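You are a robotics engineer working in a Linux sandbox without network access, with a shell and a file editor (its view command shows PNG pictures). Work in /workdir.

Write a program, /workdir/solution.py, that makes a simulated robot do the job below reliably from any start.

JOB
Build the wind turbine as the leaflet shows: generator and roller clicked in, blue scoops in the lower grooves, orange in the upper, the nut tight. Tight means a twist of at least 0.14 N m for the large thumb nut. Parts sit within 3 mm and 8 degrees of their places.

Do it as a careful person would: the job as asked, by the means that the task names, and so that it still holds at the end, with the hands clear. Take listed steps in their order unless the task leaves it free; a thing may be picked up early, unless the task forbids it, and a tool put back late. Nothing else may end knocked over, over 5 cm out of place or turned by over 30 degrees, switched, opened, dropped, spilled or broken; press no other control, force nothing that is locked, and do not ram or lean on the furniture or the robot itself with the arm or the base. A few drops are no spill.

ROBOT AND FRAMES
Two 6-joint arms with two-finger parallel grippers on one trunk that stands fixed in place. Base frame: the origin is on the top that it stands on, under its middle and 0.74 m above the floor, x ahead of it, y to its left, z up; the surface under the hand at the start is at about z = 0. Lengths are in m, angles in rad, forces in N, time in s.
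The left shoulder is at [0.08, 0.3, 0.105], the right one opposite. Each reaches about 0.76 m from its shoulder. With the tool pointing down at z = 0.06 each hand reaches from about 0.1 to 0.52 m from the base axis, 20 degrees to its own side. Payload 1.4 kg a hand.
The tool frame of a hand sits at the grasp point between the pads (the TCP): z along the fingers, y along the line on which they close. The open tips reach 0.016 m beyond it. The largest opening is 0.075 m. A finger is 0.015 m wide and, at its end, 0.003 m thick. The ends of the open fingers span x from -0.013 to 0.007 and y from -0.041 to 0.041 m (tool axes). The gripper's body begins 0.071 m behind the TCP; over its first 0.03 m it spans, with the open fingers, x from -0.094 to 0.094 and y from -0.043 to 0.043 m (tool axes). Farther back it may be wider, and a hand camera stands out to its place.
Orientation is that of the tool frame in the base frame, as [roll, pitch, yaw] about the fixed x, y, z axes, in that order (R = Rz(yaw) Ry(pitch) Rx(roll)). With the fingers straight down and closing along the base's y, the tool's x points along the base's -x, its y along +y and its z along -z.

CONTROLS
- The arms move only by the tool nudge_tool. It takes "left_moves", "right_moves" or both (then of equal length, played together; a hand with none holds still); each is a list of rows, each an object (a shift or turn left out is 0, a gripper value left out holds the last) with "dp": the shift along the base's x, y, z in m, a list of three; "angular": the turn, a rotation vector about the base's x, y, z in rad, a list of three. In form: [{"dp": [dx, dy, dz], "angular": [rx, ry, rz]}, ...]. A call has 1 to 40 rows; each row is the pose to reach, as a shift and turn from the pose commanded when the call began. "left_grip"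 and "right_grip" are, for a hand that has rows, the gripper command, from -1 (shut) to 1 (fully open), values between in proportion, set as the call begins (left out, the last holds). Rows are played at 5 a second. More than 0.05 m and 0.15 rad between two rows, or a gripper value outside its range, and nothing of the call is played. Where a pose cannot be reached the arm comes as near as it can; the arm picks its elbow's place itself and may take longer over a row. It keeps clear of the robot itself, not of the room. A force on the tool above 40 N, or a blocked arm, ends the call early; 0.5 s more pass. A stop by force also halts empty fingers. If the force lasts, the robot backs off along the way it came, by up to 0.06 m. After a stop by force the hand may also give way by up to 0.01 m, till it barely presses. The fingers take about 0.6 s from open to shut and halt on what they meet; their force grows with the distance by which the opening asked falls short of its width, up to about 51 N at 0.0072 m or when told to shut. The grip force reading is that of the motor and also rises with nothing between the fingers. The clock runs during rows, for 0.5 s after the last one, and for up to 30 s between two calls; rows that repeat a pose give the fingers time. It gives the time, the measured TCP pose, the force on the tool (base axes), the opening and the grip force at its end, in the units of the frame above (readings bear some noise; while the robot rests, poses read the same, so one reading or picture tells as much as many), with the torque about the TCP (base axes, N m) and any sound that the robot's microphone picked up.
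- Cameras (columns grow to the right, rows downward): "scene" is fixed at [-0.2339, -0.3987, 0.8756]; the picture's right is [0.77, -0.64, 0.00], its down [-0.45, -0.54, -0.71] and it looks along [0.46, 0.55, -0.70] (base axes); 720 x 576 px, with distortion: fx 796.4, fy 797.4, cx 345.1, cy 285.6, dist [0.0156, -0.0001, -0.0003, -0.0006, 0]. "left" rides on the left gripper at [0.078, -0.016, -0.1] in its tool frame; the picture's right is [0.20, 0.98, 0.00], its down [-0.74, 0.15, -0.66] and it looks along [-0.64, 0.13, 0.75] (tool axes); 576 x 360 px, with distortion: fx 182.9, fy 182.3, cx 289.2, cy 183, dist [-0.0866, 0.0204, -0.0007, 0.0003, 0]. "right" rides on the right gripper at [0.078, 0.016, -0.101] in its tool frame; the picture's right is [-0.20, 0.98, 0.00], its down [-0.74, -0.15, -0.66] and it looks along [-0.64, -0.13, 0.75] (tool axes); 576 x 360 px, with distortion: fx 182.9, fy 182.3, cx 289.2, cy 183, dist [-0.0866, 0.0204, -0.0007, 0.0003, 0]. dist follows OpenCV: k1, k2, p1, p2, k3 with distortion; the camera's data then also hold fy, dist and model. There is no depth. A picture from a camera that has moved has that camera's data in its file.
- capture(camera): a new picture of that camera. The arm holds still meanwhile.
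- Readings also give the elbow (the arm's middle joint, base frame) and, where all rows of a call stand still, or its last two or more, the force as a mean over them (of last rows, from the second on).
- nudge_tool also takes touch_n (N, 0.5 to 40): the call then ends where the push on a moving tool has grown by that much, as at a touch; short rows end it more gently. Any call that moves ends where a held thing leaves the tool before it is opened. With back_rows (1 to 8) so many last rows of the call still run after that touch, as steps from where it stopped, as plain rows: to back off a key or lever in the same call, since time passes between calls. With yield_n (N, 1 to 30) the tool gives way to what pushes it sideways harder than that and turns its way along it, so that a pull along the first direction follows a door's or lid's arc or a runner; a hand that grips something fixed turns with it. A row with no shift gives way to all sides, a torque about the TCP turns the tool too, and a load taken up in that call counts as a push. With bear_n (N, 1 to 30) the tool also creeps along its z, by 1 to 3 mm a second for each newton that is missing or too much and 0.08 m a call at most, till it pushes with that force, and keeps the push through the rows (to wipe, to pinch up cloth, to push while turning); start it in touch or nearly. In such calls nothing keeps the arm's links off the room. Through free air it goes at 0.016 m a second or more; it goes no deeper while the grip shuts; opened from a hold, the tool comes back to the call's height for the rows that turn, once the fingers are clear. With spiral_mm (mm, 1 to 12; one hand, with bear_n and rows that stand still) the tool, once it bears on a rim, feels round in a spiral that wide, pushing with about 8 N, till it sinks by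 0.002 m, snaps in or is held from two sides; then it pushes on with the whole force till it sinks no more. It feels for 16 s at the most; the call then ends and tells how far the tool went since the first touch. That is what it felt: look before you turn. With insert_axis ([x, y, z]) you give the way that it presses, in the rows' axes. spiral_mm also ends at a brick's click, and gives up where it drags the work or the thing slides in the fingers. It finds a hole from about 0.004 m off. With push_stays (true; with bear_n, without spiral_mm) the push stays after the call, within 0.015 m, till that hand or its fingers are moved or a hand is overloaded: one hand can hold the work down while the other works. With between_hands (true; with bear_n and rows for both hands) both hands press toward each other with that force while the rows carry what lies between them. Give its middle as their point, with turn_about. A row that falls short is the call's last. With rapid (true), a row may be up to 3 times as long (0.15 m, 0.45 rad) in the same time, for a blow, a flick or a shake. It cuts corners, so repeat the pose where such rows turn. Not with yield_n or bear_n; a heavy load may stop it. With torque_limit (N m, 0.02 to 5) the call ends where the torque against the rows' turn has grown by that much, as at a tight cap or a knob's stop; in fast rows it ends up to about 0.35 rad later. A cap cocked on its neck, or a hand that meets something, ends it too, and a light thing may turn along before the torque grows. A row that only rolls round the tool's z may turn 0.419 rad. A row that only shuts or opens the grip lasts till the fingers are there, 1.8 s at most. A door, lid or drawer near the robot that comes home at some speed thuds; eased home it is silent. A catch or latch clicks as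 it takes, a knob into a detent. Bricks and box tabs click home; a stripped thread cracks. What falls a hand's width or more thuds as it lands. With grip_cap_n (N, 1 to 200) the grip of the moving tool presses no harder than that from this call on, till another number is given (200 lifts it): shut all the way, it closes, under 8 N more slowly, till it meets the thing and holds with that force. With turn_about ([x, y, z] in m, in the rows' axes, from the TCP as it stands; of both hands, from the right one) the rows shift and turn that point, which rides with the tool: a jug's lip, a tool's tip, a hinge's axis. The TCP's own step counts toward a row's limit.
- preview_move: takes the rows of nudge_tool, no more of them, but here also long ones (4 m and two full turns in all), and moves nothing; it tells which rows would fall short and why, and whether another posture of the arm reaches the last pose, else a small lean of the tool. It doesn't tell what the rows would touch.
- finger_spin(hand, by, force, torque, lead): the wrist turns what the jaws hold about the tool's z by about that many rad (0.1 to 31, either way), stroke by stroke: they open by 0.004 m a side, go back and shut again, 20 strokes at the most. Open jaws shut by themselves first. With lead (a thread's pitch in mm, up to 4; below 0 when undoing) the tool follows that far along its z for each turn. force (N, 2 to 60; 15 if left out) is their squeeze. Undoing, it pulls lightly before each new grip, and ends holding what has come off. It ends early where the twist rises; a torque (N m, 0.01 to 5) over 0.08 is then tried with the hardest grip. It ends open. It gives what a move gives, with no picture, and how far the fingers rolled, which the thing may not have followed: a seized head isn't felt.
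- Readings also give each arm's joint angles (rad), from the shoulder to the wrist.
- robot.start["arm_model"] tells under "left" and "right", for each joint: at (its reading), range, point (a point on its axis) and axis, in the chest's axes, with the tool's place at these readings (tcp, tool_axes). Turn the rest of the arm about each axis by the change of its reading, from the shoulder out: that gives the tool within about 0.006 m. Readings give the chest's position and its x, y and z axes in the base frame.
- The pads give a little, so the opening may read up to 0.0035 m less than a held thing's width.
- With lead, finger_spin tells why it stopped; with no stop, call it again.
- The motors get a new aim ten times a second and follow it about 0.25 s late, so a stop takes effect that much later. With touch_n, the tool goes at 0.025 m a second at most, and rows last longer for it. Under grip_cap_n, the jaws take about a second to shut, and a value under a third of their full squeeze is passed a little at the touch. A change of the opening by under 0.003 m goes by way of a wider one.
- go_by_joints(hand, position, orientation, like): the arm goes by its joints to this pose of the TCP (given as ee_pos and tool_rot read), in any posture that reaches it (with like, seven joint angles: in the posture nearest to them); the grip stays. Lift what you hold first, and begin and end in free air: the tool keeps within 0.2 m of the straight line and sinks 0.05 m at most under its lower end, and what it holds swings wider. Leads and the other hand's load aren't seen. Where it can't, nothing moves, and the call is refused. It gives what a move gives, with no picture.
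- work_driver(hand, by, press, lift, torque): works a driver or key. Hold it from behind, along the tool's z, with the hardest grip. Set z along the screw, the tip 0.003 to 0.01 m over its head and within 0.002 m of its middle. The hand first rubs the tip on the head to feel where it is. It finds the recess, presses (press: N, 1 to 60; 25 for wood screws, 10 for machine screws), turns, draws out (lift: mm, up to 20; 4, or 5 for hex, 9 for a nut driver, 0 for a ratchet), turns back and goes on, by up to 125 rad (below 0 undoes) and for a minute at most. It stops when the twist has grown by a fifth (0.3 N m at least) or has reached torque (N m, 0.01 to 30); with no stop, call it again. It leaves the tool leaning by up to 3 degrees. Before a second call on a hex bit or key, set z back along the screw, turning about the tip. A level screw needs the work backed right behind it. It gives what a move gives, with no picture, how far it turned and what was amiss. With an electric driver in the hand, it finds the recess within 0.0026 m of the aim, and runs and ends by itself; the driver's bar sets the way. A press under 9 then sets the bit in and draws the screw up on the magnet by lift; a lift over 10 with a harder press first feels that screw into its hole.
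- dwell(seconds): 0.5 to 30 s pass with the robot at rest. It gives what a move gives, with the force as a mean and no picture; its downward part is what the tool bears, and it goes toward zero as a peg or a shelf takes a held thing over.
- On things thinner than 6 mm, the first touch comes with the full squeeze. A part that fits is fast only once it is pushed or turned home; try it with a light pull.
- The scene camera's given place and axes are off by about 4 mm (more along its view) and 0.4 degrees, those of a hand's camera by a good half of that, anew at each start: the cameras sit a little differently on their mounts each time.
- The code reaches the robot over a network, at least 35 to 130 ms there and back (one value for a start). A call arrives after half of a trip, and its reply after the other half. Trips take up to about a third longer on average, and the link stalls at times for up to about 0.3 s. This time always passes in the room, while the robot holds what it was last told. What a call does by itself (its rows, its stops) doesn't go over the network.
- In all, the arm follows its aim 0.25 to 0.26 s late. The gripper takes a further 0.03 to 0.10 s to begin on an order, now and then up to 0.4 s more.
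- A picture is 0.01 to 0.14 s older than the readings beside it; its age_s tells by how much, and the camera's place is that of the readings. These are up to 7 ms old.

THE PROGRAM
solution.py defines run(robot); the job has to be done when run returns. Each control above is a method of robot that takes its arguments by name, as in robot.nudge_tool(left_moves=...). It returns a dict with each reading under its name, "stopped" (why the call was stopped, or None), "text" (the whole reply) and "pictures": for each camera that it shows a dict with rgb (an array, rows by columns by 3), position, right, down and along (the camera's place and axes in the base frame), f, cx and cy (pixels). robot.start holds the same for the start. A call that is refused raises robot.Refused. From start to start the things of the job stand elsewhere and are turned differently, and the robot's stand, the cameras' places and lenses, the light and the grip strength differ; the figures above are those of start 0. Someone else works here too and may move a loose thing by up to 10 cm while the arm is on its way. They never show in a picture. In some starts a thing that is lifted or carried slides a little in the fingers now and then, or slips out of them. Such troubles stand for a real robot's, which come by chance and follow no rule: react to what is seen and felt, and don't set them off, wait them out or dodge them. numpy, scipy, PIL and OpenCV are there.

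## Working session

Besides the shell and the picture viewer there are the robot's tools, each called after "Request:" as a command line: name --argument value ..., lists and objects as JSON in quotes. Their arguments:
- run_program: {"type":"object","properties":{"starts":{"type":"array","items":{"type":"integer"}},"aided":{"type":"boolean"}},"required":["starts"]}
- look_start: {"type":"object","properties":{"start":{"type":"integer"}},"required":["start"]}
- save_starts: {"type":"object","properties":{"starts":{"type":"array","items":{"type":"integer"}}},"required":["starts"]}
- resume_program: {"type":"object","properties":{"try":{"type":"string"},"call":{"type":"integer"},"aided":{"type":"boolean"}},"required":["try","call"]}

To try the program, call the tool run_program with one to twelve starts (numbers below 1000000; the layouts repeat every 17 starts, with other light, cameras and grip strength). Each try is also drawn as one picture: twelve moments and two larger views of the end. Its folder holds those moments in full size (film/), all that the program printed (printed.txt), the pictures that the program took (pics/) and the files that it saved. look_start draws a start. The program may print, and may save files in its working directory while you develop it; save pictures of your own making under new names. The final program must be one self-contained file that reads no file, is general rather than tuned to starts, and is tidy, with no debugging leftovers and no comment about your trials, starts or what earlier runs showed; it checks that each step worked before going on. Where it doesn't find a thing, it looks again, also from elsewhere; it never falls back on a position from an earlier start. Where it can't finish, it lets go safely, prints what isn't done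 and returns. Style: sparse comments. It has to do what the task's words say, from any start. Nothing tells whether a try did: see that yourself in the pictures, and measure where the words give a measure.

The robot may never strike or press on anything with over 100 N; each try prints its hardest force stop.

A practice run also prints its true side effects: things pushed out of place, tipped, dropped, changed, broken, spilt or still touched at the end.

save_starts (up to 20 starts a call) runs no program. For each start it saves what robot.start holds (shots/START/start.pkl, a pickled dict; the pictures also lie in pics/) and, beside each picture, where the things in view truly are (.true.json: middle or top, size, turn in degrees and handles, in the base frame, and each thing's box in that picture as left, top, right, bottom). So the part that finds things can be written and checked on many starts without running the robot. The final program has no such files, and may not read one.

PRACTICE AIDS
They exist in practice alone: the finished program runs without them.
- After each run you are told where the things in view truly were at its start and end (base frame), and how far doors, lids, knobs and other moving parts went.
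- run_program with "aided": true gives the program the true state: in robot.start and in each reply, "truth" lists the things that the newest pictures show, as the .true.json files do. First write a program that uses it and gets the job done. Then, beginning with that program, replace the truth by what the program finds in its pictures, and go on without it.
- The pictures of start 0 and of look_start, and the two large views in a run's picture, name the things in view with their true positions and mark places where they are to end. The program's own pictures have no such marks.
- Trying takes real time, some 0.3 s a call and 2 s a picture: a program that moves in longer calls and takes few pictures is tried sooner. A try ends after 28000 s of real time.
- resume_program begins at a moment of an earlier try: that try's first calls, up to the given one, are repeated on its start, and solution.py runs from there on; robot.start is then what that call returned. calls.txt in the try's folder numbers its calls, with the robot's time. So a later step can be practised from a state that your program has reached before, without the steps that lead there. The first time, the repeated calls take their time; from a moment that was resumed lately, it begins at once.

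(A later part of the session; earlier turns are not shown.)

```bash
cd /workdir && cat dev/f_arm.py dev/g_cell.py
```

```text
from e_find import *


# ------------------------------------------------------------- moving arms

class Setback(Exception):
    """A step did not work out."""


class Slipped(Setback):
    """A part has left the fingers."""


WIDEST = 0.075


class Arm:
    def __init__(self, cell, hand):
        self.cell, self.hand, self.calibrated, self.surveys = cell, hand, False, 0
        self.parked, self.goal, self.shunned = False, None, []
        self.held, self.held_gap, self.opening, self.stopover = None, 0.0, WIDEST, None
        self.slack = np.array([2, 3.7, 4.5, 10, 11.5, 11.5]) * 1e-3
        self.aim = self.reading = self.pose_in(cell.robot.start)
        self.tool = Tool(hand, inverse(hand, self.reading))
        self.camera = Node(camera_mount(hand), self.tool)
        self.fingers = [Node(Pose(), self.tool, kind) for kind in ('finger+', 'finger-')]
        self.palm, self.links, self.fittings = Node(Pose(), self.tool, 'palm'), Node(Pose()), Node(Pose(), self.tool)
        cell.belief.assume(self.tool, np.diag(Tool.VARIANCE)).assume(self.camera, doubt(1.8, 2, 0.25, 0.25))
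        self.read(cell.robot.start)

    def pose_in(self, reply):
        turn = Rotation.from_euler('xyz', reply[self.hand + '_tool_rot'])
        return Pose(reply[self.hand + '_ee_pos'], turn.as_matrix())

    def read(self, reply):
        self.reading, self.gap = self.pose_in(reply), reply[self.hand + '_finger_gap']
        self.joints = list(reply[self.hand + '_joint angles'])
        self.force, self.torque = (np.array(reply[self.hand + key]) for key in ('_contact_force', '_wrist_torque'))
        self.cell.belief.fade(self.tool, self.tool.follow(inverse(self.hand, self.reading)), Tool.VARIANCE)
        for finger, side in zip(self.fingers, (1, -1)):
            finger.state = Pose((0, side * self.gap / 2, 0))
        self.links.state, self.links.shape = self.tool.seat, Shape(Balls(*link_balls(self.hand, self.tool.angles)))
        centres, radii = hand_balls(self.hand, round(self.gap / MM))
        behind = centres[:, 2] < -0.06
        self.fittings.shape = Shape(Balls(centres[behind], radii[behind] + 5 * MM))

    def rows(self, aims):
        steps = [aim.minus(self.aim) for aim in aims]
        return {self.hand + '_moves': [{'dp': step[:3].tolist(), 'angular': step[3:].tolist()} for step in steps]}

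    def play(self, aims, gap=None, **options):
        """Sends the aims as rows; gives the last reply."""
        aims = [row for start, aim in zip([self.aim, *aims], aims) for row in self.ramp(aim, 0.24, start)]
        self.parked = False
        if gap is not None:
            options[self.hand + '_grip'] = float(np.clip(2 * gap / WIDEST - 1, -1, 1))
        for first in range(0, len(aims), 40):
            batch = aims[first:first + 40]
            reply = self.cell.take(self.cell.robot.nudge_tool(**self.rows(batch), **options))
            if reply['stopped'] or 'out of reach' in reply['text']:
                self.aim = self.reading
                break
            self.aim = batch[-1]
        self.check_hold()
        return reply

    def inch(self, shift=(0, 0, 0)):
        """A tiny step to an absolute aim, which the arm keeps more closely than a row."""
        robot, aim = self.cell.robot, self.aim.shifted(shift)
        try:
            reply = robot.go_by_joints(hand=self.hand, position=aim.p.tolist(), like=self.joints,
                                       orientation=Rotation.from_matrix(aim.R).as_euler('xyz').tolist())
        except robot.Refused:
            reply = robot.nudge_tool(**self.rows([aim]))
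        self.cell.take(reply)
        self.aim = self.reading if reply['stopped'] else aim
        self.check_hold()

    def check_hold(self):
        """After a slip the fingers open on the spot, as they may have shut on a thinner end of the part."""
        if self.held and self.gap < max(self.held_gap - 5 * MM, 1.2 * MM):
            part, self.held = self.held, None
            self.cell.lost.append(Node(on_table(part.world), None, part.kind))
            self.grip(self.held_gap + 8 * MM)
            raise Slipped(f'the {part.kind} slipped out of the fingers')

    def ramp(self, aim, speed, start=None):
        """Aims along a straight line."""
        start = start or self.aim
        step = aim.minus(start)
        rows = int(max(norm(step[:3]) / (0.2 * speed), norm(step[3:]) / 0.14)) + 1
        return [start.plus(step * (i + 1) / rows) for i in range(rows)]

    def grip(self, gap, force=200):
        self.play([self.aim] * (3 if gap else 5), gap, grip_cap_n=force)

    def aim_for(self, pose):
        angles = self.tool.angles_for(pose)
        if self.tool.room(angles) < -0.02:
            raise Setback('a pose is out of reach')
        return self.tool.reading_at(angles)

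    def lag(self):
        return inverse(self.hand, self.aim) - self.tool.q

    def slide(self, pose, speed=0.06):
        """A straight move. Each joint's aim leads by the slack that friction takes up."""
        goal, lag = inverse(self.hand, self.aim_for(pose)), np.clip(self.lag(), -1.6 * self.slack, 1.6 * self.slack)
        way = np.tanh((goal - self.tool.q) / 0.002)
        lead = lag + (self.slack * way - lag * np.abs(way)) * np.where(lag * np.sign(way) > self.slack / 2, 0.4, 1)
        start, aim = (forward(self.hand, angles + lead)[0] for angles in (self.tool.q, goal))
        return self.play(self.ramp(aim, speed, start) + [aim])

    def sink(self, point, goal, steer_above=0.0, press=5.0):
        """Steers a point of the tool down to a goal by millimetres. At a touch it eases off and ends."""
        forces, leads = [], []
        for count in range(25):
            miss = goal - self.tool.world(point)
            if miss[2] > -0.5 * MM:
                break
            self.inch(np.r_[np.clip(0.65 * miss[:2], -2 * MM, 2 * MM) * (-miss[2] > steer_above), -MM])
            forces.append(self.force[2])
            leads.append(self.aim.p - self.reading.p)
            strain = leads[-1] - np.median(leads[:4], axis=0)
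            if count > 3 and (forces[-1] > max(forces[:4]) + press or norm(strain) > (1.5 + 0.4 * press) * MM):
                self.inch(-0.8 * strain)
                break
        debug('   sink', *forces)

    def rise(self):
        """Straight up over everything, leaning outward as the wrist demands."""
        pose, across = self.tool.world, self.tool.axes[1]
        lean = 0.5 + self.tool.angles[1:4].sum()
        self.slide(pose.plus(np.r_[max(0.265 - pose.p[2], 0) * UP, -max(lean, 0) * across]), 0.12)

    def lift(self, height, speed=0.03):
        """Straight up by this much; where the wrist is at its end, the hand leans outward a little."""
        poses = [self.tool.world.plus(np.r_[height * UP, -lean * self.tool.axes[1]]) for lean in np.arange(8) * 0.02]
        self.slide(max(poses, key=lambda pose: min(self.tool.room(self.tool.angles_for(pose)), -0.01)), speed)

    def clearance(self, postures, obstacles, gap=None, load=None):
        """Least distance of the arm and its load from the obstacles in each posture."""
        hand, radii = hand_balls(self.hand, round((self.gap if gap is None else gap) / MM))
        if load is not None:
            hand, radii = np.vstack([hand, load]), np.r_[radii, np.zeros(len(load))]
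        centres, own = [], []
        for angles in postures:
            links, link_radii = link_balls(self.hand, angles)
            balls = forward(self.hand, angles)[0](hand)
            own.append(np.min(Balls(links[:7], link_radii[:7] - 0.01).distance(balls) - radii))
            centres.append(np.vstack([links[3:], balls]))
        radii = np.tile(np.r_[link_radii[3:], radii], len(postures))
        centres = self.tool.seat(np.vstack(centres))
        distance = centres[:, 2] + np.where(radii < 5 * MM, 0.012, 0)
        for thing in obstacles:
            near = np.flatnonzero(norm(centres - thing.world(thing.shape.middle)) < thing.shape.size + radii + 0.05)
            for solid in thing.shape.solids if len(near) else ():
                distance[near] = np.minimum(distance[near], solid.distance(thing.world.local(centres[near])))
        return np.minimum((distance - radii).reshape(len(postures), -1).min(1), own)

    def can_take(self, pose, margin, gap=None):
        angles = self.tool.angles_for(pose)
        return self.tool.room(angles) > 0.02 and self.clearance([angles], self.cell.obstacles(self), gap)[0] > margin

    def would_go(self, pose):
        """Whether the robot, which keeps well clear of itself, would go straight to this pose."""
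        return 'fall short' not in self.cell.robot.preview_move(**self.rows([self.aim_for(pose)]))['text']

    def dislike(self, pose):
        """An added cost for poses like those at which something has gone wrong."""
        widths = (0.05, 0.05, 0.2, 0.45, 0.45, 0.45)
        return sum(5 * np.exp(-norm(pose.minus(other) / widths) ** 2) for other in self.shunned)

    def load(self):
        return self.held.state(skin(self.held.kind)) if self.held else None

    def posture(self, bearing, reach, height, tilt, swivel=0.0):
        spot = arm_root(self.hand) * (1, 1, 0) + polar(bearing, reach, height)
        return inverse(self.hand, Pose(spot, hand_rotation(bearing, tilt) @ rot_z(-swivel)))

    def route(self, goal):
        """Postures that lead to the goal clear of everything known."""
        start, obstacles, load = self.tool.angles, self.cell.obstacles(self), self.load()
        ends = [self.tool.pose_at(angles) for angles in (start, goal)]
        at_ends = self.clearance([start, goal], obstacles, load=load)
        sides = []
        for angles, pose in zip((start, goal), ends):
            shifts = [*np.outer((0.03, 0.07, 0.12), UP), *polar(pose.yaw + np.arange(8) * np.pi / 4, 0.07, 0.03)]
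            lifted = [self.tool.angles_for(pose.shifted(shift)) for shift in shifts]
            lifted += [self.posture(angles[0], *stop, angles[5] * share) for stop in STOPS for share in (0, 1)]
            sides.append([q for q in lifted if self.tool.room(q) > 0.02])
        stops = [start, goal] + sides[0] + sides[1]
        lengths = cdist(stops * JOINT_WEIGHTS, stops * JOINT_WEIGHTS) + 0.03
        for margin, flare in ((0.025, 0.3), (0.012, 0.15)) if self.calibrated else ((0.05, 0.2), (0.03, 0.1)):
            costs, clear = lengths.copy(), set()
            while True:
                before = dijkstra(costs, indices=1, return_predecessors=True)[1]
                if before[0] < 0:
                    break
                path = [0]
                while path[-1] != 1:
                    path.append(before[path[-1]])
                for i, j in set(zip(path, path[1:])) - clear:
                    between = np.linspace(stops[i], stops[j], int(lengths[i, j] / 0.008))
                    spots = np.array([self.tool.pose_at(angles).p for angles in between])
                    eased = [min(room, 0.7 * room) - MM + flare * np.maximum(norm(spots - end.p) - 0.025, 0)
                             for room, end in zip(at_ends, ends)]
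                    if np.any(self.clearance(between, obstacles, load=load) < np.minimum(margin, np.minimum(*eased))):
                        costs[i, j] = costs[j, i] = np.inf
                        break
                    clear.add((i, j))
                else:
                    return [stops[i] for i in path]
        raise Setback('there is no free way for the arm')

    def leg(self, start, end):
        """Aims from one posture to another, the closer together the nearer the arm is to something."""
        shares = np.linspace(0, 1, int(norm((end - start) * JOINT_WEIGHTS) / 0.006) + 2)
        postures = start + shares[:, None] * (end - start)
        poses = [forward(self.hand, angles)[0] for angles in postures]
        steps = np.array([later.minus(earlier) for earlier, later in zip(poses, poses[1:])])
        way = np.r_[0, np.cumsum(np.maximum(norm(steps[:, :3]), 0.3 * norm(steps[:, 3:])))]
        stride = np.clip(0.7 * self.clearance(postures, self.cell.obstacles(self), load=self.load()), 6 * MM, 0.04)
        stride[[0, -1]] = np.minimum(stride[[0, -1]], 0.02)
        stride = (stride + 0.35 * np.abs(way[:, None] - way)).min(1)
        rows = np.r_[0, np.cumsum(np.diff(way) / stride[1:])]
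        shares = np.interp(np.linspace(0, rows[-1], int(rows[-1]) + 2)[1:], rows, shares)
        return [self.tool.reading_at(start + share * (end - start)) for share in shares]

    def go_to(self, posture):
        """Goes to a posture by a free way."""
        if self.tool.room(posture) < 0:
            raise Setback('a pose is out of reach')
        path = self.route(posture)
        aims = self.ramp(self.tool.reading_at(path[0]), 0.1)
        for start, end in zip(path, path[1:]):
            aims += self.leg(start, end)
        reply = self.play(aims + aims[-1:] * 2)
        if reply['stopped'] or norm(self.tool.world.p - self.tool.pose_at(posture).p) > 0.025:
            raise Setback(f'the {self.hand} arm stopped short')
        self.slack += 0.1 * (np.abs(self.lag()) - self.slack) * (np.abs(path[-1] - path[-2]) > 0.05)

    def travel(self, pose):
        self.goal = pose
        try:
            self.go_to(self.tool.angles_for(pose))
        except Setback as trouble:
            if not isinstance(trouble, Slipped):
                self.shun()
            raise

    def shun(self):
        self.shunned.append(self.goal)


JOINT_WEIGHTS = np.array([0.35, 0.35, 0.3, 0.22, 0.2, 0.2])
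STOPS = ((0.2, 0.14, 0.1), (0.24, 0.27, 0.5), (0.36, 0.28, 0.55), (0.33, 0.15, 0.25))
from f_arm import *


# ------------------------------------------------------------ the workplace

KIT = {'disc': 1, 'blue': 3, 'orange': 3, 'plate': 2, 'wheel': 1, 'generator': 1, 'nut': 1, 'roller': 1, 'bearing': 1}
# How far edges are sought from where they are expected, round by round (pixels).
NARROW, WIDE = (5, 3, 2), (10, 5, 3, 2)


class Cell:
    """What is known of the arms, the cameras and the things on the table."""

    def __init__(self, robot):
        self.robot, self.belief = robot, Belief()
        self.scene_camera = Node(camera_pose(robot.start['pictures']['scene']))
        self.belief.assume(self.scene_camera, doubt(3.5, 4.5, 0.3, 0.3))
        self.arms = [Arm(self, hand) for hand in SIDE]
        self.fixtures, self.bounds = [Node(Pose(), None, 'trunk')], [Node(Pose(), None, 'trunk margin')]
        self.base, self.loose, self.lost, self.fitted, self.clicks = None, [], [], [], 0
        self.maybe_fallen = None

    def take(self, reply):
        for arm in self.arms:
            arm.read(reply)
        return self.listen(reply)

    def listen(self, reply):
        for line in reply['text'].splitlines():
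            if line.startswith('heard'):
                self.clicks += line.count('snap') - line.count('pop')
        return reply

    def things(self):
        return [self.base] * bool(self.base) + self.fitted + self.loose + [arm.held for arm in self.arms if arm.held]

    def obstacles(self, arm=None):
        """All that stands on the table and, if an arm is given, the other arm."""
        others = [node for a in self.arms if arm not in (None, a) for node in (a.links, a.fittings, *a.fingers)]
        standing = [self.base] * bool(self.base) + self.fitted + self.loose + self.lost
        return self.fixtures + self.bounds + standing + others

    def scene(self, view):
        """All that may show in a view."""
        bodies = [node for arm in self.arms for node in (arm.links, arm.palm, *arm.fingers)]
        return self.fixtures + self.things() + bodies + [a.fittings for a in self.arms if a.camera is not view.node]

    def view(self, arm=None):
        name, camera = (arm.hand, arm.camera) if arm else ('scene', self.scene_camera)
        return View(self.listen(self.robot.capture(camera=name))['pictures'][name], camera)

    def sightings(self, views, things):
        return [(view, things, self.scene(view)) for view in views]

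    def update(self, views, reaches=NARROW):
        """Brings the belief in line with the views; gives the outlines, and the things that are not where expected."""
        things, before = self.things(), self.belief.snapshot()
        outlines = self.belief.fit(self.sightings(views, things), reaches)
        odd = [thing for thing in things if not agrees(outlines, thing, 0.45)]
        if odd:
            self.belief.restore(before)
            outlines = self.belief.fit(self.sightings(views, [thing for thing in things if thing not in odd]), reaches)
        for part in self.loose:
            self.belief.loosen(part, doubt(0.2, 0, 0, 2))
        return outlines, odd

    def look(self, *views, reaches=NARROW):
        """Updates the belief, gives up loose parts that have gone, and seeks the missing ones."""
        outlines, odd = self.update(views, reaches)
        for part in [part for part in self.loose if part in odd or not agrees(outlines, part, 0.85)]:
            if part in odd and not self.refit(part, views):
                self.lose(part)
            elif any(self.is_misread(part, view) for view in views):
                debug('misread', part.kind)
                self.lose(part)
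        for view in views:
            self.seek(view)
        return odd

    def is_misread(self, part, view):
        base = self.base if part.kind == self.maybe_fallen else None
        return (base or part.kind in SCOOPS) and misread(view, part, self.scene(view), base)

    def refit(self, part, views):
        """Follows a loose part that has been nudged a little, if it shows there."""
        before = part.state
        outlines = Belief().assume(part, leeway(part, 4, 15)).fit(self.sightings(views, [part]), (6, 3, 2))
        self.belief.assume(part, leeway(part, 2, 8))
        if not agrees(outlines, part, 0.65):
            part.state = before
        return part.state is not before

    def lose(self, part):
        """Gives up a part's place, but keeps clear of it till the part has been found again."""
        self.loose.remove(part)
        self.lost.append(part)

    def missing(self, kind):
        return KIT[kind] - sum(thing.kind == kind for thing in self.things())

    def seek(self, view):
        x, y, _ = self.base.world.p
        low, high = (-0.03, y - 0.46), (x + 0.36, y + 0.48)
        if view.node is not self.scene_camera:
            below = view.node.parent.world.p[:2]
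            low, high = np.maximum(low, below - 0.3), np.minimum(high, below + 0.3)
        for kind in KIT:
            while self.missing(kind) and np.all(np.subtract(high, low) > 0.05):
                score, part = find(view, kind, self.scene(view), low, high)
                if kind == self.maybe_fallen and score < 0.85 and high[1] > y - 0.26:
                    # Among the other kit's parts, a fallen one can't be told apart.
                    rival = find(view, kind, self.scene(view), np.maximum(low, (-1, y - 0.31)), high, self.base)
                    score, part = (rival[0] - 0.15, rival[1]) if rival[0] - 0.15 > score else (score, part)
                if not part or score < self.least_score(part):
                    break
                self.add_loose(part, view)

    def least_score(self, part):
        """A match has to be the better the deeper it lies among the parts of the other kit."""
        return np.interp(self.base.world.local(part.world.p)[0], (0.33, 0.45), (0.5, 0.8))

    def add_loose(self, part, view):
        self.belief.forget_all_but(self.things(), KIT)
        self.loose.append(part)
        self.lost = [old for old in self.lost if self.missing(old.kind) and norm(old.world.p - part.world.p) > 0.025]
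        SHAPES['other kit'].solids[0].clearings.append(self.base.world.local(part.world.p)[:2])
        self.belief.assume(part, leeway(part, 10, 20)).fit([(view, [part], self.scene(view))], (2,))

    def find_base(self, view, least_score=0.35):
        score, base = find(view, 'base', self.scene(view), (0.1, -0.6), (0.65, 0.75))
        if score > least_score:
            self.base = base
            self.fixtures.append(Node(Pose(), base, 'leaflets'))
            self.bounds += [Node(Pose(), base, kind) for kind in ('wall', 'other kit')]
            self.belief.assume(base, doubt(10, yaw=5))
            self.look(self.view(), reaches=NARROW if view.node is self.scene_camera else WIDE)

    def calibrate(self, arm, view):
        """The first match of a hand's view, which may be off by several degrees."""
        self.belief.fit([(view, arm.fingers, [arm.palm, *arm.fingers])], (6, 3, 2))
        before, results = self.belief.snapshot(), []
        for wrist in [(0, 0, 0), *itertools.product((-0.04, 0.04), repeat=3)]:
            guess = np.zeros(len(self.belief.cov))
            guess[self.belief.slots[arm.tool]][3:6] = wrist
            outlines = self.belief.fit([(view, self.things(), self.scene(view))], (20, 10, 5, 3), guess)
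            found, count = matched(outlines)
            agreeing = sum(o.count >= 15 and o.found > 0.7 * o.count for o in outlines)
            results.append((found / max(count, 1) * (agreeing >= 2), self.belief.snapshot()))
            self.belief.restore(before)
            if results[-1][0] > 0.75:
                break
        share, best = max(results, key=lambda result: result[0])
        if share > 0.6:
            self.belief.restore(best)
            arm.calibrated = True

    def lookouts(self, arm):
        """Postures from which the hand's camera sees the table, those that face the base first."""
        facing = heading(self.base.world.p - arm_root(arm.hand))
        for reach, height, tilt in ((0.2, 0.15, 0.1), (0.34, 0.15, 0.15), (0.27, 0.25, 0.45)):
            for turn in (0, -0.6, 0.6, -1.1, 1.1):
                posture = arm.posture(facing + turn * SIDE[arm.hand], reach, height, tilt, 0.4 * turn)
                margin = 0.02 if arm.calibrated else 0.04
                if arm.tool.room(posture) > 0.02 and arm.clearance([posture], self.obstacles(arm))[0] > margin:
                    yield posture

    def survey(self, arm, done):
        for posture in self.lookouts(arm):
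            if done():
                return
            try:
                arm.go_to(posture)
            except Setback:
                continue
            self.look(self.view())
            view = self.view(arm)
            if not arm.calibrated:
                self.calibrate(arm, view)
            if arm.calibrated:
                self.look(view, reaches=WIDE)
                arm.surveys += 1

    def park(self, arm):
        if not arm.parked:
            places = ((1.2, 0.37), (1.2, 0.25), (0.9, 0.25), (0.6, 0.25), (0.3, 0.25), (0, 0.25))
            postures = [arm.posture(bearing * SIDE[arm.hand], reach, 0.2, 0.3) for bearing, reach in places]
            arm.go_to(postures[np.minimum(arm.clearance(postures, self.obstacles(arm)), 0.05).argmax()])
            arm.parked = True

    def make_way_for(self, arm):
        self.park(self.arms[arm is self.arms[0]])

    def search(self, kind):
        """Looks round with one hand after the other till all parts of this kind are known."""
        if self.missing(kind):
            self.look(*[self.view(arm) for arm in self.arms if arm.calibrated and not arm.parked], self.view())
        for arm in self.arms:
            if self.missing(kind):
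                self.make_way_for(arm)
                self.survey(arm, lambda: not self.missing(kind))
        if not any(part.kind == kind for part in self.loose):
            raise Setback(f'no {kind} is in sight')

    def complete(self):
        return not any(self.missing(kind) for kind in KIT)

    def views_from_above(self):
        """Views for finding the base, with the arms in one high posture after another."""
        left, right = self.arms
        yield self.view()
        for arm, bearing, reach in ((right, -1.2, 0.37), (left, -0.5, 0.26), (left, 0.4, 0.26), (right, 0.5, 0.26)):
            arm.go_to(arm.posture(bearing, reach, 0.28, 0.6))
            yield self.view()
            yield self.view(arm)
        raise Setback('the base is not in sight')

    def explore(self):
        if not self.base:
            self.find_base(self.view(), 0.6)
        for arm in self.arms:
            arm.rise()
            arm.inch()
        views = self.views_from_above()
        while not self.base:
            self.find_base(next(views))
        self.arms.sort(key=lambda arm: norm(self.base.world.p - arm_root(arm.hand)))
        builder, helper = self.arms
        self.park(helper)
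        self.look(self.view())
        self.survey(builder, lambda: builder.surveys >= 3 and self.complete())
```

```bash
cd /workdir && cat dev/x_dev.py dev/d_body.py && cat solution.py && cat tmp/sub.py
```

```text
import os
os.environ['OPENBLAS_NUM_THREADS']='1'
from x_util import *
import g_cell
from g_cell import *
LOG=[1]
class Tap:
    def __init__(s,robot,n=0): s.r=robot;s.start=robot.start;s.Refused=robot.Refused;s.n=n;s.t=robot.start.get('time',0);s.truth=robot.start.get('truth') or [];s.last=robot.start;LOG[0] and pickle.dump((n,robot.start),open('start.pkl','wb'))
    def __getattr__(s,name):
        if name.startswith('_') or name=='r': raise AttributeError(name)
        def call(**k):
            s.n+=1;r=getattr(s.r,name)(**k);s.t=r.get('time',s.t)
            if name=='capture': s.truth=(s.truth if s.prev=='capture' else [])+(r.get('truth') or [])
            else: s.last=r;s.truth=r.get('truth') or s.truth
            s.prev=name
            if LOG[0]:
                with open('log.pkl','ab') as f: pickle.dump((s.n,name,k,dict(r,pictures={c:{a:b for a,b in p.items() if a!='rgb'} for c,p in (r.get('pictures') or {}).items()})),f)
            extra=[l for l in r['text'].split('\n') if l and not l.startswith(('stops so far','time','left_','right_','chest','left joints','right joints'))] if name!='capture' else [l for l in r['text'].split('\n') if l.startswith('heard')]
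            if extra: print(f'  [{s.n} t{s.t}]',' | '.join(extra)[:300])
            return r
        return call
    prev=''
def err(cell,t):
    c=[x for x in cell.robot.truth if KIND.get(x['name'])==t.kind]
    if not c: return None
    mid=t.world((.009*(t.kind in SCOOPS),0,t.shape.height/2))
    x=min(c,key=lambda x:norm(mid-x['centre']))
    if norm(mid-x['centre'])>.03 and len(c)<KIT[t.kind]: return None
    e=list(((mid-x['centre'])*1000).round(1))
    if t.kind in('plate',)+SCOOPS: e.append(round(wrap(t.world.yaw-true_pose(x).yaw,2*np.pi/(3 if t.kind=='plate' else 1))/DEG,1))
    return '('+' '.join(f'{v:g}' for v in e)+(f' tilt {x["tilt"]}/{t.world.lean/DEG:.1f}' if x['tilt'] or t.world.lean>.01 else '')+')'
_update=Cell.update
VERBOSE=[0]
def update(self,views,reaches=(5,3,2)):
    t0=time.time();o,odd=_update(self,views,reaches);r=self.robot
    for v in views: cv2.imwrite(f'v{r.n:04d}_{"s" if v.node is self.scene_camera else "h"}.jpg',overlay(v,o,2)[...,::-1] if v.node is self.scene_camera else overlay(v,o,2)[::-1,::-1,::-1])
    if odd or VERBOSE[0]: print(f'  [{r.n} t{r.t}] look',matched(o),f'{time.time()-t0:.1f}s','ODD' if odd else '',*[f'{t.kind}{err(self,t)}' for t in odd])
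    return o,odd
Cell.update=update
_add=Cell.add_loose
def add_loose(self,part,view):
    _add(self,part,view);print(f'  [{self.robot.n}] found',part.kind,(part.world.p*1000).round(),err(self,part))
Cell.add_loose=add_loose
def save(job,tag):
    cell=getattr(job,'cell',job);r=cell.robot;cell.robot=None
    pickle.dump((job,r.n),open(f'state_{tag}.pkl','wb'));cell.robot=r;print(f'SAVED {tag} at call {r.n} t{r.t}')
def load(robot,path):
    job,n=pickle.load(open('/workdir/runs/'+path+'.pkl','rb'));cell=getattr(job,'cell',job);cell.robot=Tap(robot,n);cell.__dict__.setdefault('lost',[]);cell.__dict__.setdefault('maybe_fallen',None);[a.__dict__.setdefault('stopover',None) for a in cell.arms]
    SHAPES['other kit']=cell.bounds[-1].shape
    for t in cell.things()+cell.fixtures+cell.bounds: t.shape=SHAPES[t.kind]
    return job
def report(cell): print('errors',*[f'{t.kind}{err(cell,t)}' for t in cell.things()[1:]])
from i_job import *
def truth_of(cell,t):
    c=[x for x in cell.robot.truth if KIND.get(x['name'])==t.kind]
    mid=t.world((.009*(t.kind in SCOOPS),0,t.shape.height/2))
    return min(c,key=lambda x:norm(mid-x['centre'])) if c else None
def f1(v): return ' '.join(f'{x:.1f}'.replace('.0','') for x in v)
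def gauge(cell):
    if not hasattr(cell,'true_shaft'):
        e=[t.world((.009*(t.kind in SCOOPS),0,t.shape.height/2))-x['centre'] for t in cell.loose for x in [truth_of(cell,t)] if x]
        e=[v for v in e if norm(v)<.02]
        if len(e)<3: return np.zeros(3)
        cell.true_shaft=np.r_[np.round((cell.base.world.p-np.median(e,0)-(.045,.025,0))[:2]/.05)*.05+(.045,.025),0]
    return cell.base.world.p-cell.true_shaft
def tell(cell,t,tag=''):
    x=truth_of(cell,t);b=gauge(cell);mid=t.world((.009*(t.kind in SCOOPS),0,t.shape.height/2))
    print(f'[{cell.robot.n}]',tag,t.kind,'est',f1((t.world.p-cell.base.world.p)*1000),'lean',f1(t.world.R[:2,2]/DEG),*(('| err',f1((mid-b-x['centre'])*1e3),'| z',f1(np.array(x['foot_top_z'])*1000),'yaw',x['yaw'],'tilt',x['tilt']) if x else ()))
def note(self,tag):
    cell=self.cell;a=cell.arms[0];part=a.held or cell.fitted[-1]
    x=truth_of(cell,part);b=gauge(cell);mid=part.world((.009*(part.kind in SCOOPS),0,part.shape.height/2))
    print(f'[{cell.robot.n}]',part.kind,tag,'off',f1((part.world.p-self.seat.world.p)*1e3),*(('| err',f1((mid-b-x['centre'])*1e3),'| foot',round(x['foot_top_z'][0]*1e3),'tilt',x['tilt'],f'({part.world.lean/DEG:.1f})') if x else ()),'| F',f1(a.force))
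import i_job,h_plan,f_arm,e_find
for m in (i_job,h_plan,g_cell,f_arm,e_find): m.debug=print;m.note=note
def devrun(robot,*a,**k):
    import contextlib,re
    try:
        with open('v.txt','w') as f,contextlib.redirect_stdout(f): _devrun(robot,*a,**k)
    finally:
        L=open('v.txt').read().split('\n')
        print(*[l[:90] for l in L if re.match(r'Trying again: (?!the \w+ slipped)|STOP|CHECK|real|slid|misread|The |A plate|askew -?([5-9]|[0-9][0-9])',l) or 'pop' in l or 'out of reach' in l or 'force' in l][-14:],sep='\n')
        print('tries',''.join(l.split()[1][0] for l in L if ' entered ' in l))
def _devrun(robot,state=None,upto=14,at=None,hook=None):
    t0=time.time()
    if state:
        cell=load(robot,state)
        if at:
            cell.robot.n=at;cell.take(robot.start);cell.arms[0].aim=cell.arms[0].reading
        if hook: hook(cell)
    else:
        cell=Cell(Tap(robot))
    try:
        if not state: persist(cell,cell.explore,2);gauge(cell);save(cell,'s0')
        for k,step in list(enumerate(LEAFLET))[len(cell.fitted):upto]:
            persist(cell,Step(cell,*step).run);tell(cell,cell.fitted[-1],'done');save(cell,f's{k+1}')
    except (Setback,robot.Refused) as e: print('STOPPED',e);save(cell,'end')
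    withdraw(cell);print('real',round(time.time()-t0),'clicks',cell.clicks)
AIDED=[1]
def load_hold(robot,path):
    cell,n,arm,part,grasp=pickle.load(open('/workdir/runs/'+path+'.pkl','rb'));cell.robot=Tap(robot,n);SHAPES['other kit']=cell.bounds[-1].shape
    for t in cell.things()+cell.fixtures+cell.bounds+[x for a in cell.arms for x in a.fingers+[a.palm]]: t.shape=SHAPES[t.kind]
    take_over(arm,part,grasp);return cell

class Replay:
    class Refused(Exception): pass
    def __init__(s,run,after=0):
        import glob
        s.dir='/workdir/runs/'+run;LOG[0]=0;s.log=[];f=open(s.dir+'/log.pkl','rb');s.start=pickle.load(open(s.dir+'/start.pkl','rb'))[1]
        pics=(sorted((p for p in glob.glob(s.dir+'/pics/*.png') if '/000_' not in p),key=lambda p:int(p.split('/')[-1].split('_')[0])))
        while f.peek(1):
            n,name,k,r=pickle.load(f)
            s.log.append((n,name,k,r))
        for n,_,_,r in s.log[::-1]:
            for c,p in r['pictures'].items():
                if pics: p['file']=pics.pop();assert c in p['file'],(n,c,p['file'])
        s.by={e[0]:e for e in s.log};s.n=max(after,s.log[0][0]-1)
    def get(s,n):
        r=s.by[n][3]
        return dict(r,pictures={c:dict(p,rgb=cv2.imread(p['file'])[...,::-1]) for c,p in r['pictures'].items()})
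    def __getattr__(s,name):
        if name.startswith('_'): raise AttributeError(name)
        def call(**k):
            s.n+=1
            if s.n not in s.by or s.by[s.n][1]!=name: raise EOFError(f'replay ends at {s.n} {name}')
            return s.get(s.n)
        return call

def dropping(steps,seed):
    """practice only: lets go of the part once in each of these steps, somewhere on its way"""
    rng=np.random.default_rng(seed);_play=Arm.play;todo=set(steps)
    def play(self,aims,gap=None,**o):
        k=len(self.cell.fitted)
        if self.held and k in todo and sys._getframe(1).f_code.co_name=='go_to' and len(aims)>5:
            todo.discard(k);_play(self,aims[:rng.integers(1,len(aims)-2)])
            held,self.held=self.held,None;z=held.world.p
            _play(self,[self.aim]*2,self.gap+.006);_play(self,[self.aim]*5,0);self.cell.view();self.cell.view(self)
            c=[x for x in self.cell.robot.truth if KIND.get(x['name'])==held.kind and all(norm(t.world((0,0,t.shape.height/2))-x['centre'])>.02 for t in self.cell.things() if t.kind==held.kind)]
            print('The test drop',self.cell.robot.n,held.kind,'from',f1(((z-self.cell.base.world.p)*1e3).round()),*(('to',f1(((np.array(c[0]['centre'])-self.cell.base.world.p)*1e3).round()),'tilt',c[0]['tilt']) if c else ()))
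            self.held=held;self.check_hold();aims=self.ramp(aims[-1],.05)
        return _play(self,aims,gap,**o)
    Arm.play=play
from c_vision import *


# ---------------------------------------------------------- the arm's body

def weight_torques(hand, q):
    tool, points, axes = forward(hand, q)
    masses = np.array([0, 1.24, 0.85, 0.46, 0.35, 0.65])
    centres = np.array([points[0], (points[1] + points[2]) / 2, (points[2] + points[3]) / 2,
                        (points[3] + 3 * points[4]) / 4 + 0.04 * axes[4], points[4] + 0.036 * tool.R[:, 2],
                        tool((-0.044, 0, -0.09))])
    return np.array([np.cross(masses[j:] @ (centres[j:] - points[j]), -9.81 * UP) @ axes[j] for j in range(6)])


class Tool(Node):
    """The true tool frame. Its errors: joint zeros, sag under weight, wander with posture, and the arm's seat."""
    SAG = np.array([0, 0.55, 0.45, 5.5, 8, 0]) * 1e-3
    PLAY = np.array([1.2, 0, 0, 2.5, 1.9, 1.0]) * 1e-3
    VARIANCE = np.square(1e-3 * np.array([15, 15, 15, 35, 35, 35, 0, 0.4, 0.4, 3.5, 6, 0,
                                          0.8, 0.6, 0.6, 1.5, 1.5, 1.5, 4, 4, 3, 8, 12, 0]))

    def __init__(self, hand, q):
        super().__init__(np.zeros(24))
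        self.hand, self.q, self.trend = hand, q, np.zeros(6)
        self.follow(q)

    def follow(self, q):
        """Takes a new reading; gives the share of each error that outlasts the move."""
        moved, self.q, self.torques = q - self.q, q, weight_torques(self.hand, q)
        self.trend = np.clip(self.trend + moved / 0.002, -1, 1)
        self.correct(self.state, 0)
        return np.repeat([1, 1, np.exp(-0.01 - norm(moved) / 0.5), 1], 6)

    def bend(self, torques):
        zeros, sag, wander, _ = self.state.reshape(4, 6)
        return zeros + (self.SAG + sag) * torques + wander + self.PLAY * np.clip(torques / 0.15 - self.trend, -1, 1)

    def correct(self, state, step):
        self.state = state + step
        root = Pose(arm_root(self.hand))
        self.seat = root.plus(self.state[18:]) @ root.inv()
        self.angles = self.q + self.bend(self.torques)
        pose, self.points, self.axes = forward(self.hand, self.angles)
        self.pose = self.seat @ pose

    @property
    def world(self):
        return self.pose

    def twists(self):
        joints = twists_about(self.seat(self.points), self.axes @ self.seat.R.T)
        return np.hstack([joints, joints * self.torques, joints, Node(Pose(arm_root(self.hand))).twists()])

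    def angles_for(self, pose):
        return inverse(self.hand, self.seat.inv() @ pose)

    def pose_at(self, angles):
        return self.seat @ forward(self.hand, angles)[0]

    def reading_at(self, angles):
        """The pose that is read when the joints truly stand at these angles."""
        return forward(self.hand, angles - self.bend(weight_torques(self.hand, angles - self.state[:6])))[0]

    def room(self, angles):
        return -1.0 if angles is None else min(joint_room(angles), joint_room(angles - self.state[:6]))


def link_balls(hand, q):
    """Balls that fill the arm from the shoulder to the gripper's motor."""
    tool, points, axes = forward(hand, q)
    crook = points[2] + 0.06 * rot_z(q[0]) @ rot_y(q[1] + q[2]) @ UP
    centres = np.vstack([np.linspace(points[1], points[2], 7), np.linspace(crook, points[3], 7), points[4],
                         points[4] + 0.055 * axes[4], (points[3] + points[4]) / 2 + 0.04 * axes[4],
                         tool((-0.044, 0, -0.12))])
    return centres, MM * np.array([55, 42, 38, 38, 38, 42, 55, 55, 40, 36, 36, 36, 40, 48, 40, 42, 42, 36])


@functools.lru_cache(maxsize=None)
def hand_balls(hand, gap_mm):
    """Balls that fill the camera, the palm and the fingers, in the tool's frame."""
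    balls = [(87, -18 * SIDE[hand], -111, 19)]
    balls += [(x, -(6 + 0.14 * x) * SIDE[hand], -111, 6) for x in range(-8, 70, 8)]
    balls += [(x, y, -84, 18) for x in (-80, -62, -44, -26, -9) for y in (-28, 0, 28)]
    balls += [(x, side * (gap_mm / 2 + 12), -63, 12) for x in (-84, -64, -44, -24, -5) for side in (1, -1)]
    for z, back, thick in ((14, -8, 3), (8, -12, 4), (2, -16, 5), (-5, -21, 6), (-14, -28, 8), (-25, -36, 12),
                           (-38, -45, 18), (-50, -56, 24)):
        balls += [(x, side * (gap_mm + thick) / 2, z, thick / 2)
                  for x in np.linspace(back + thick / 2, 7 - thick / 2, 4) for side in (1, -1)]
    balls = np.array(balls) * MM
    return balls[:, :3], balls[:, 3]


def camera_mount(hand):
    side = SIDE[hand]
    return camera_pose({'position': (0.0782, -0.0162 * side, -0.1007), 'right': (0.2031 * side, 0.9792, 0),
                        'down': (-0.7385, 0.1532 * side, -0.6566), 'along': (-0.643, 0.1333 * side, 0.7542)})
import sys
sys.path.insert(0, '/workdir/dev')
from x_dev import *
def run(robot):
    seed=int(np.sum(robot.start['pictures']['scene']['rgb'].astype(int)))
    dropping(np.random.default_rng(seed).choice(14,5,replace=False),seed)
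    devrun(robot)
def sub(f,a,b,n=1):
    f='/workdir/dev/'+f+'.py';s=open(f).read();assert a in s,(f,a);open(f,'w').write(s.replace(a,b,n))
```

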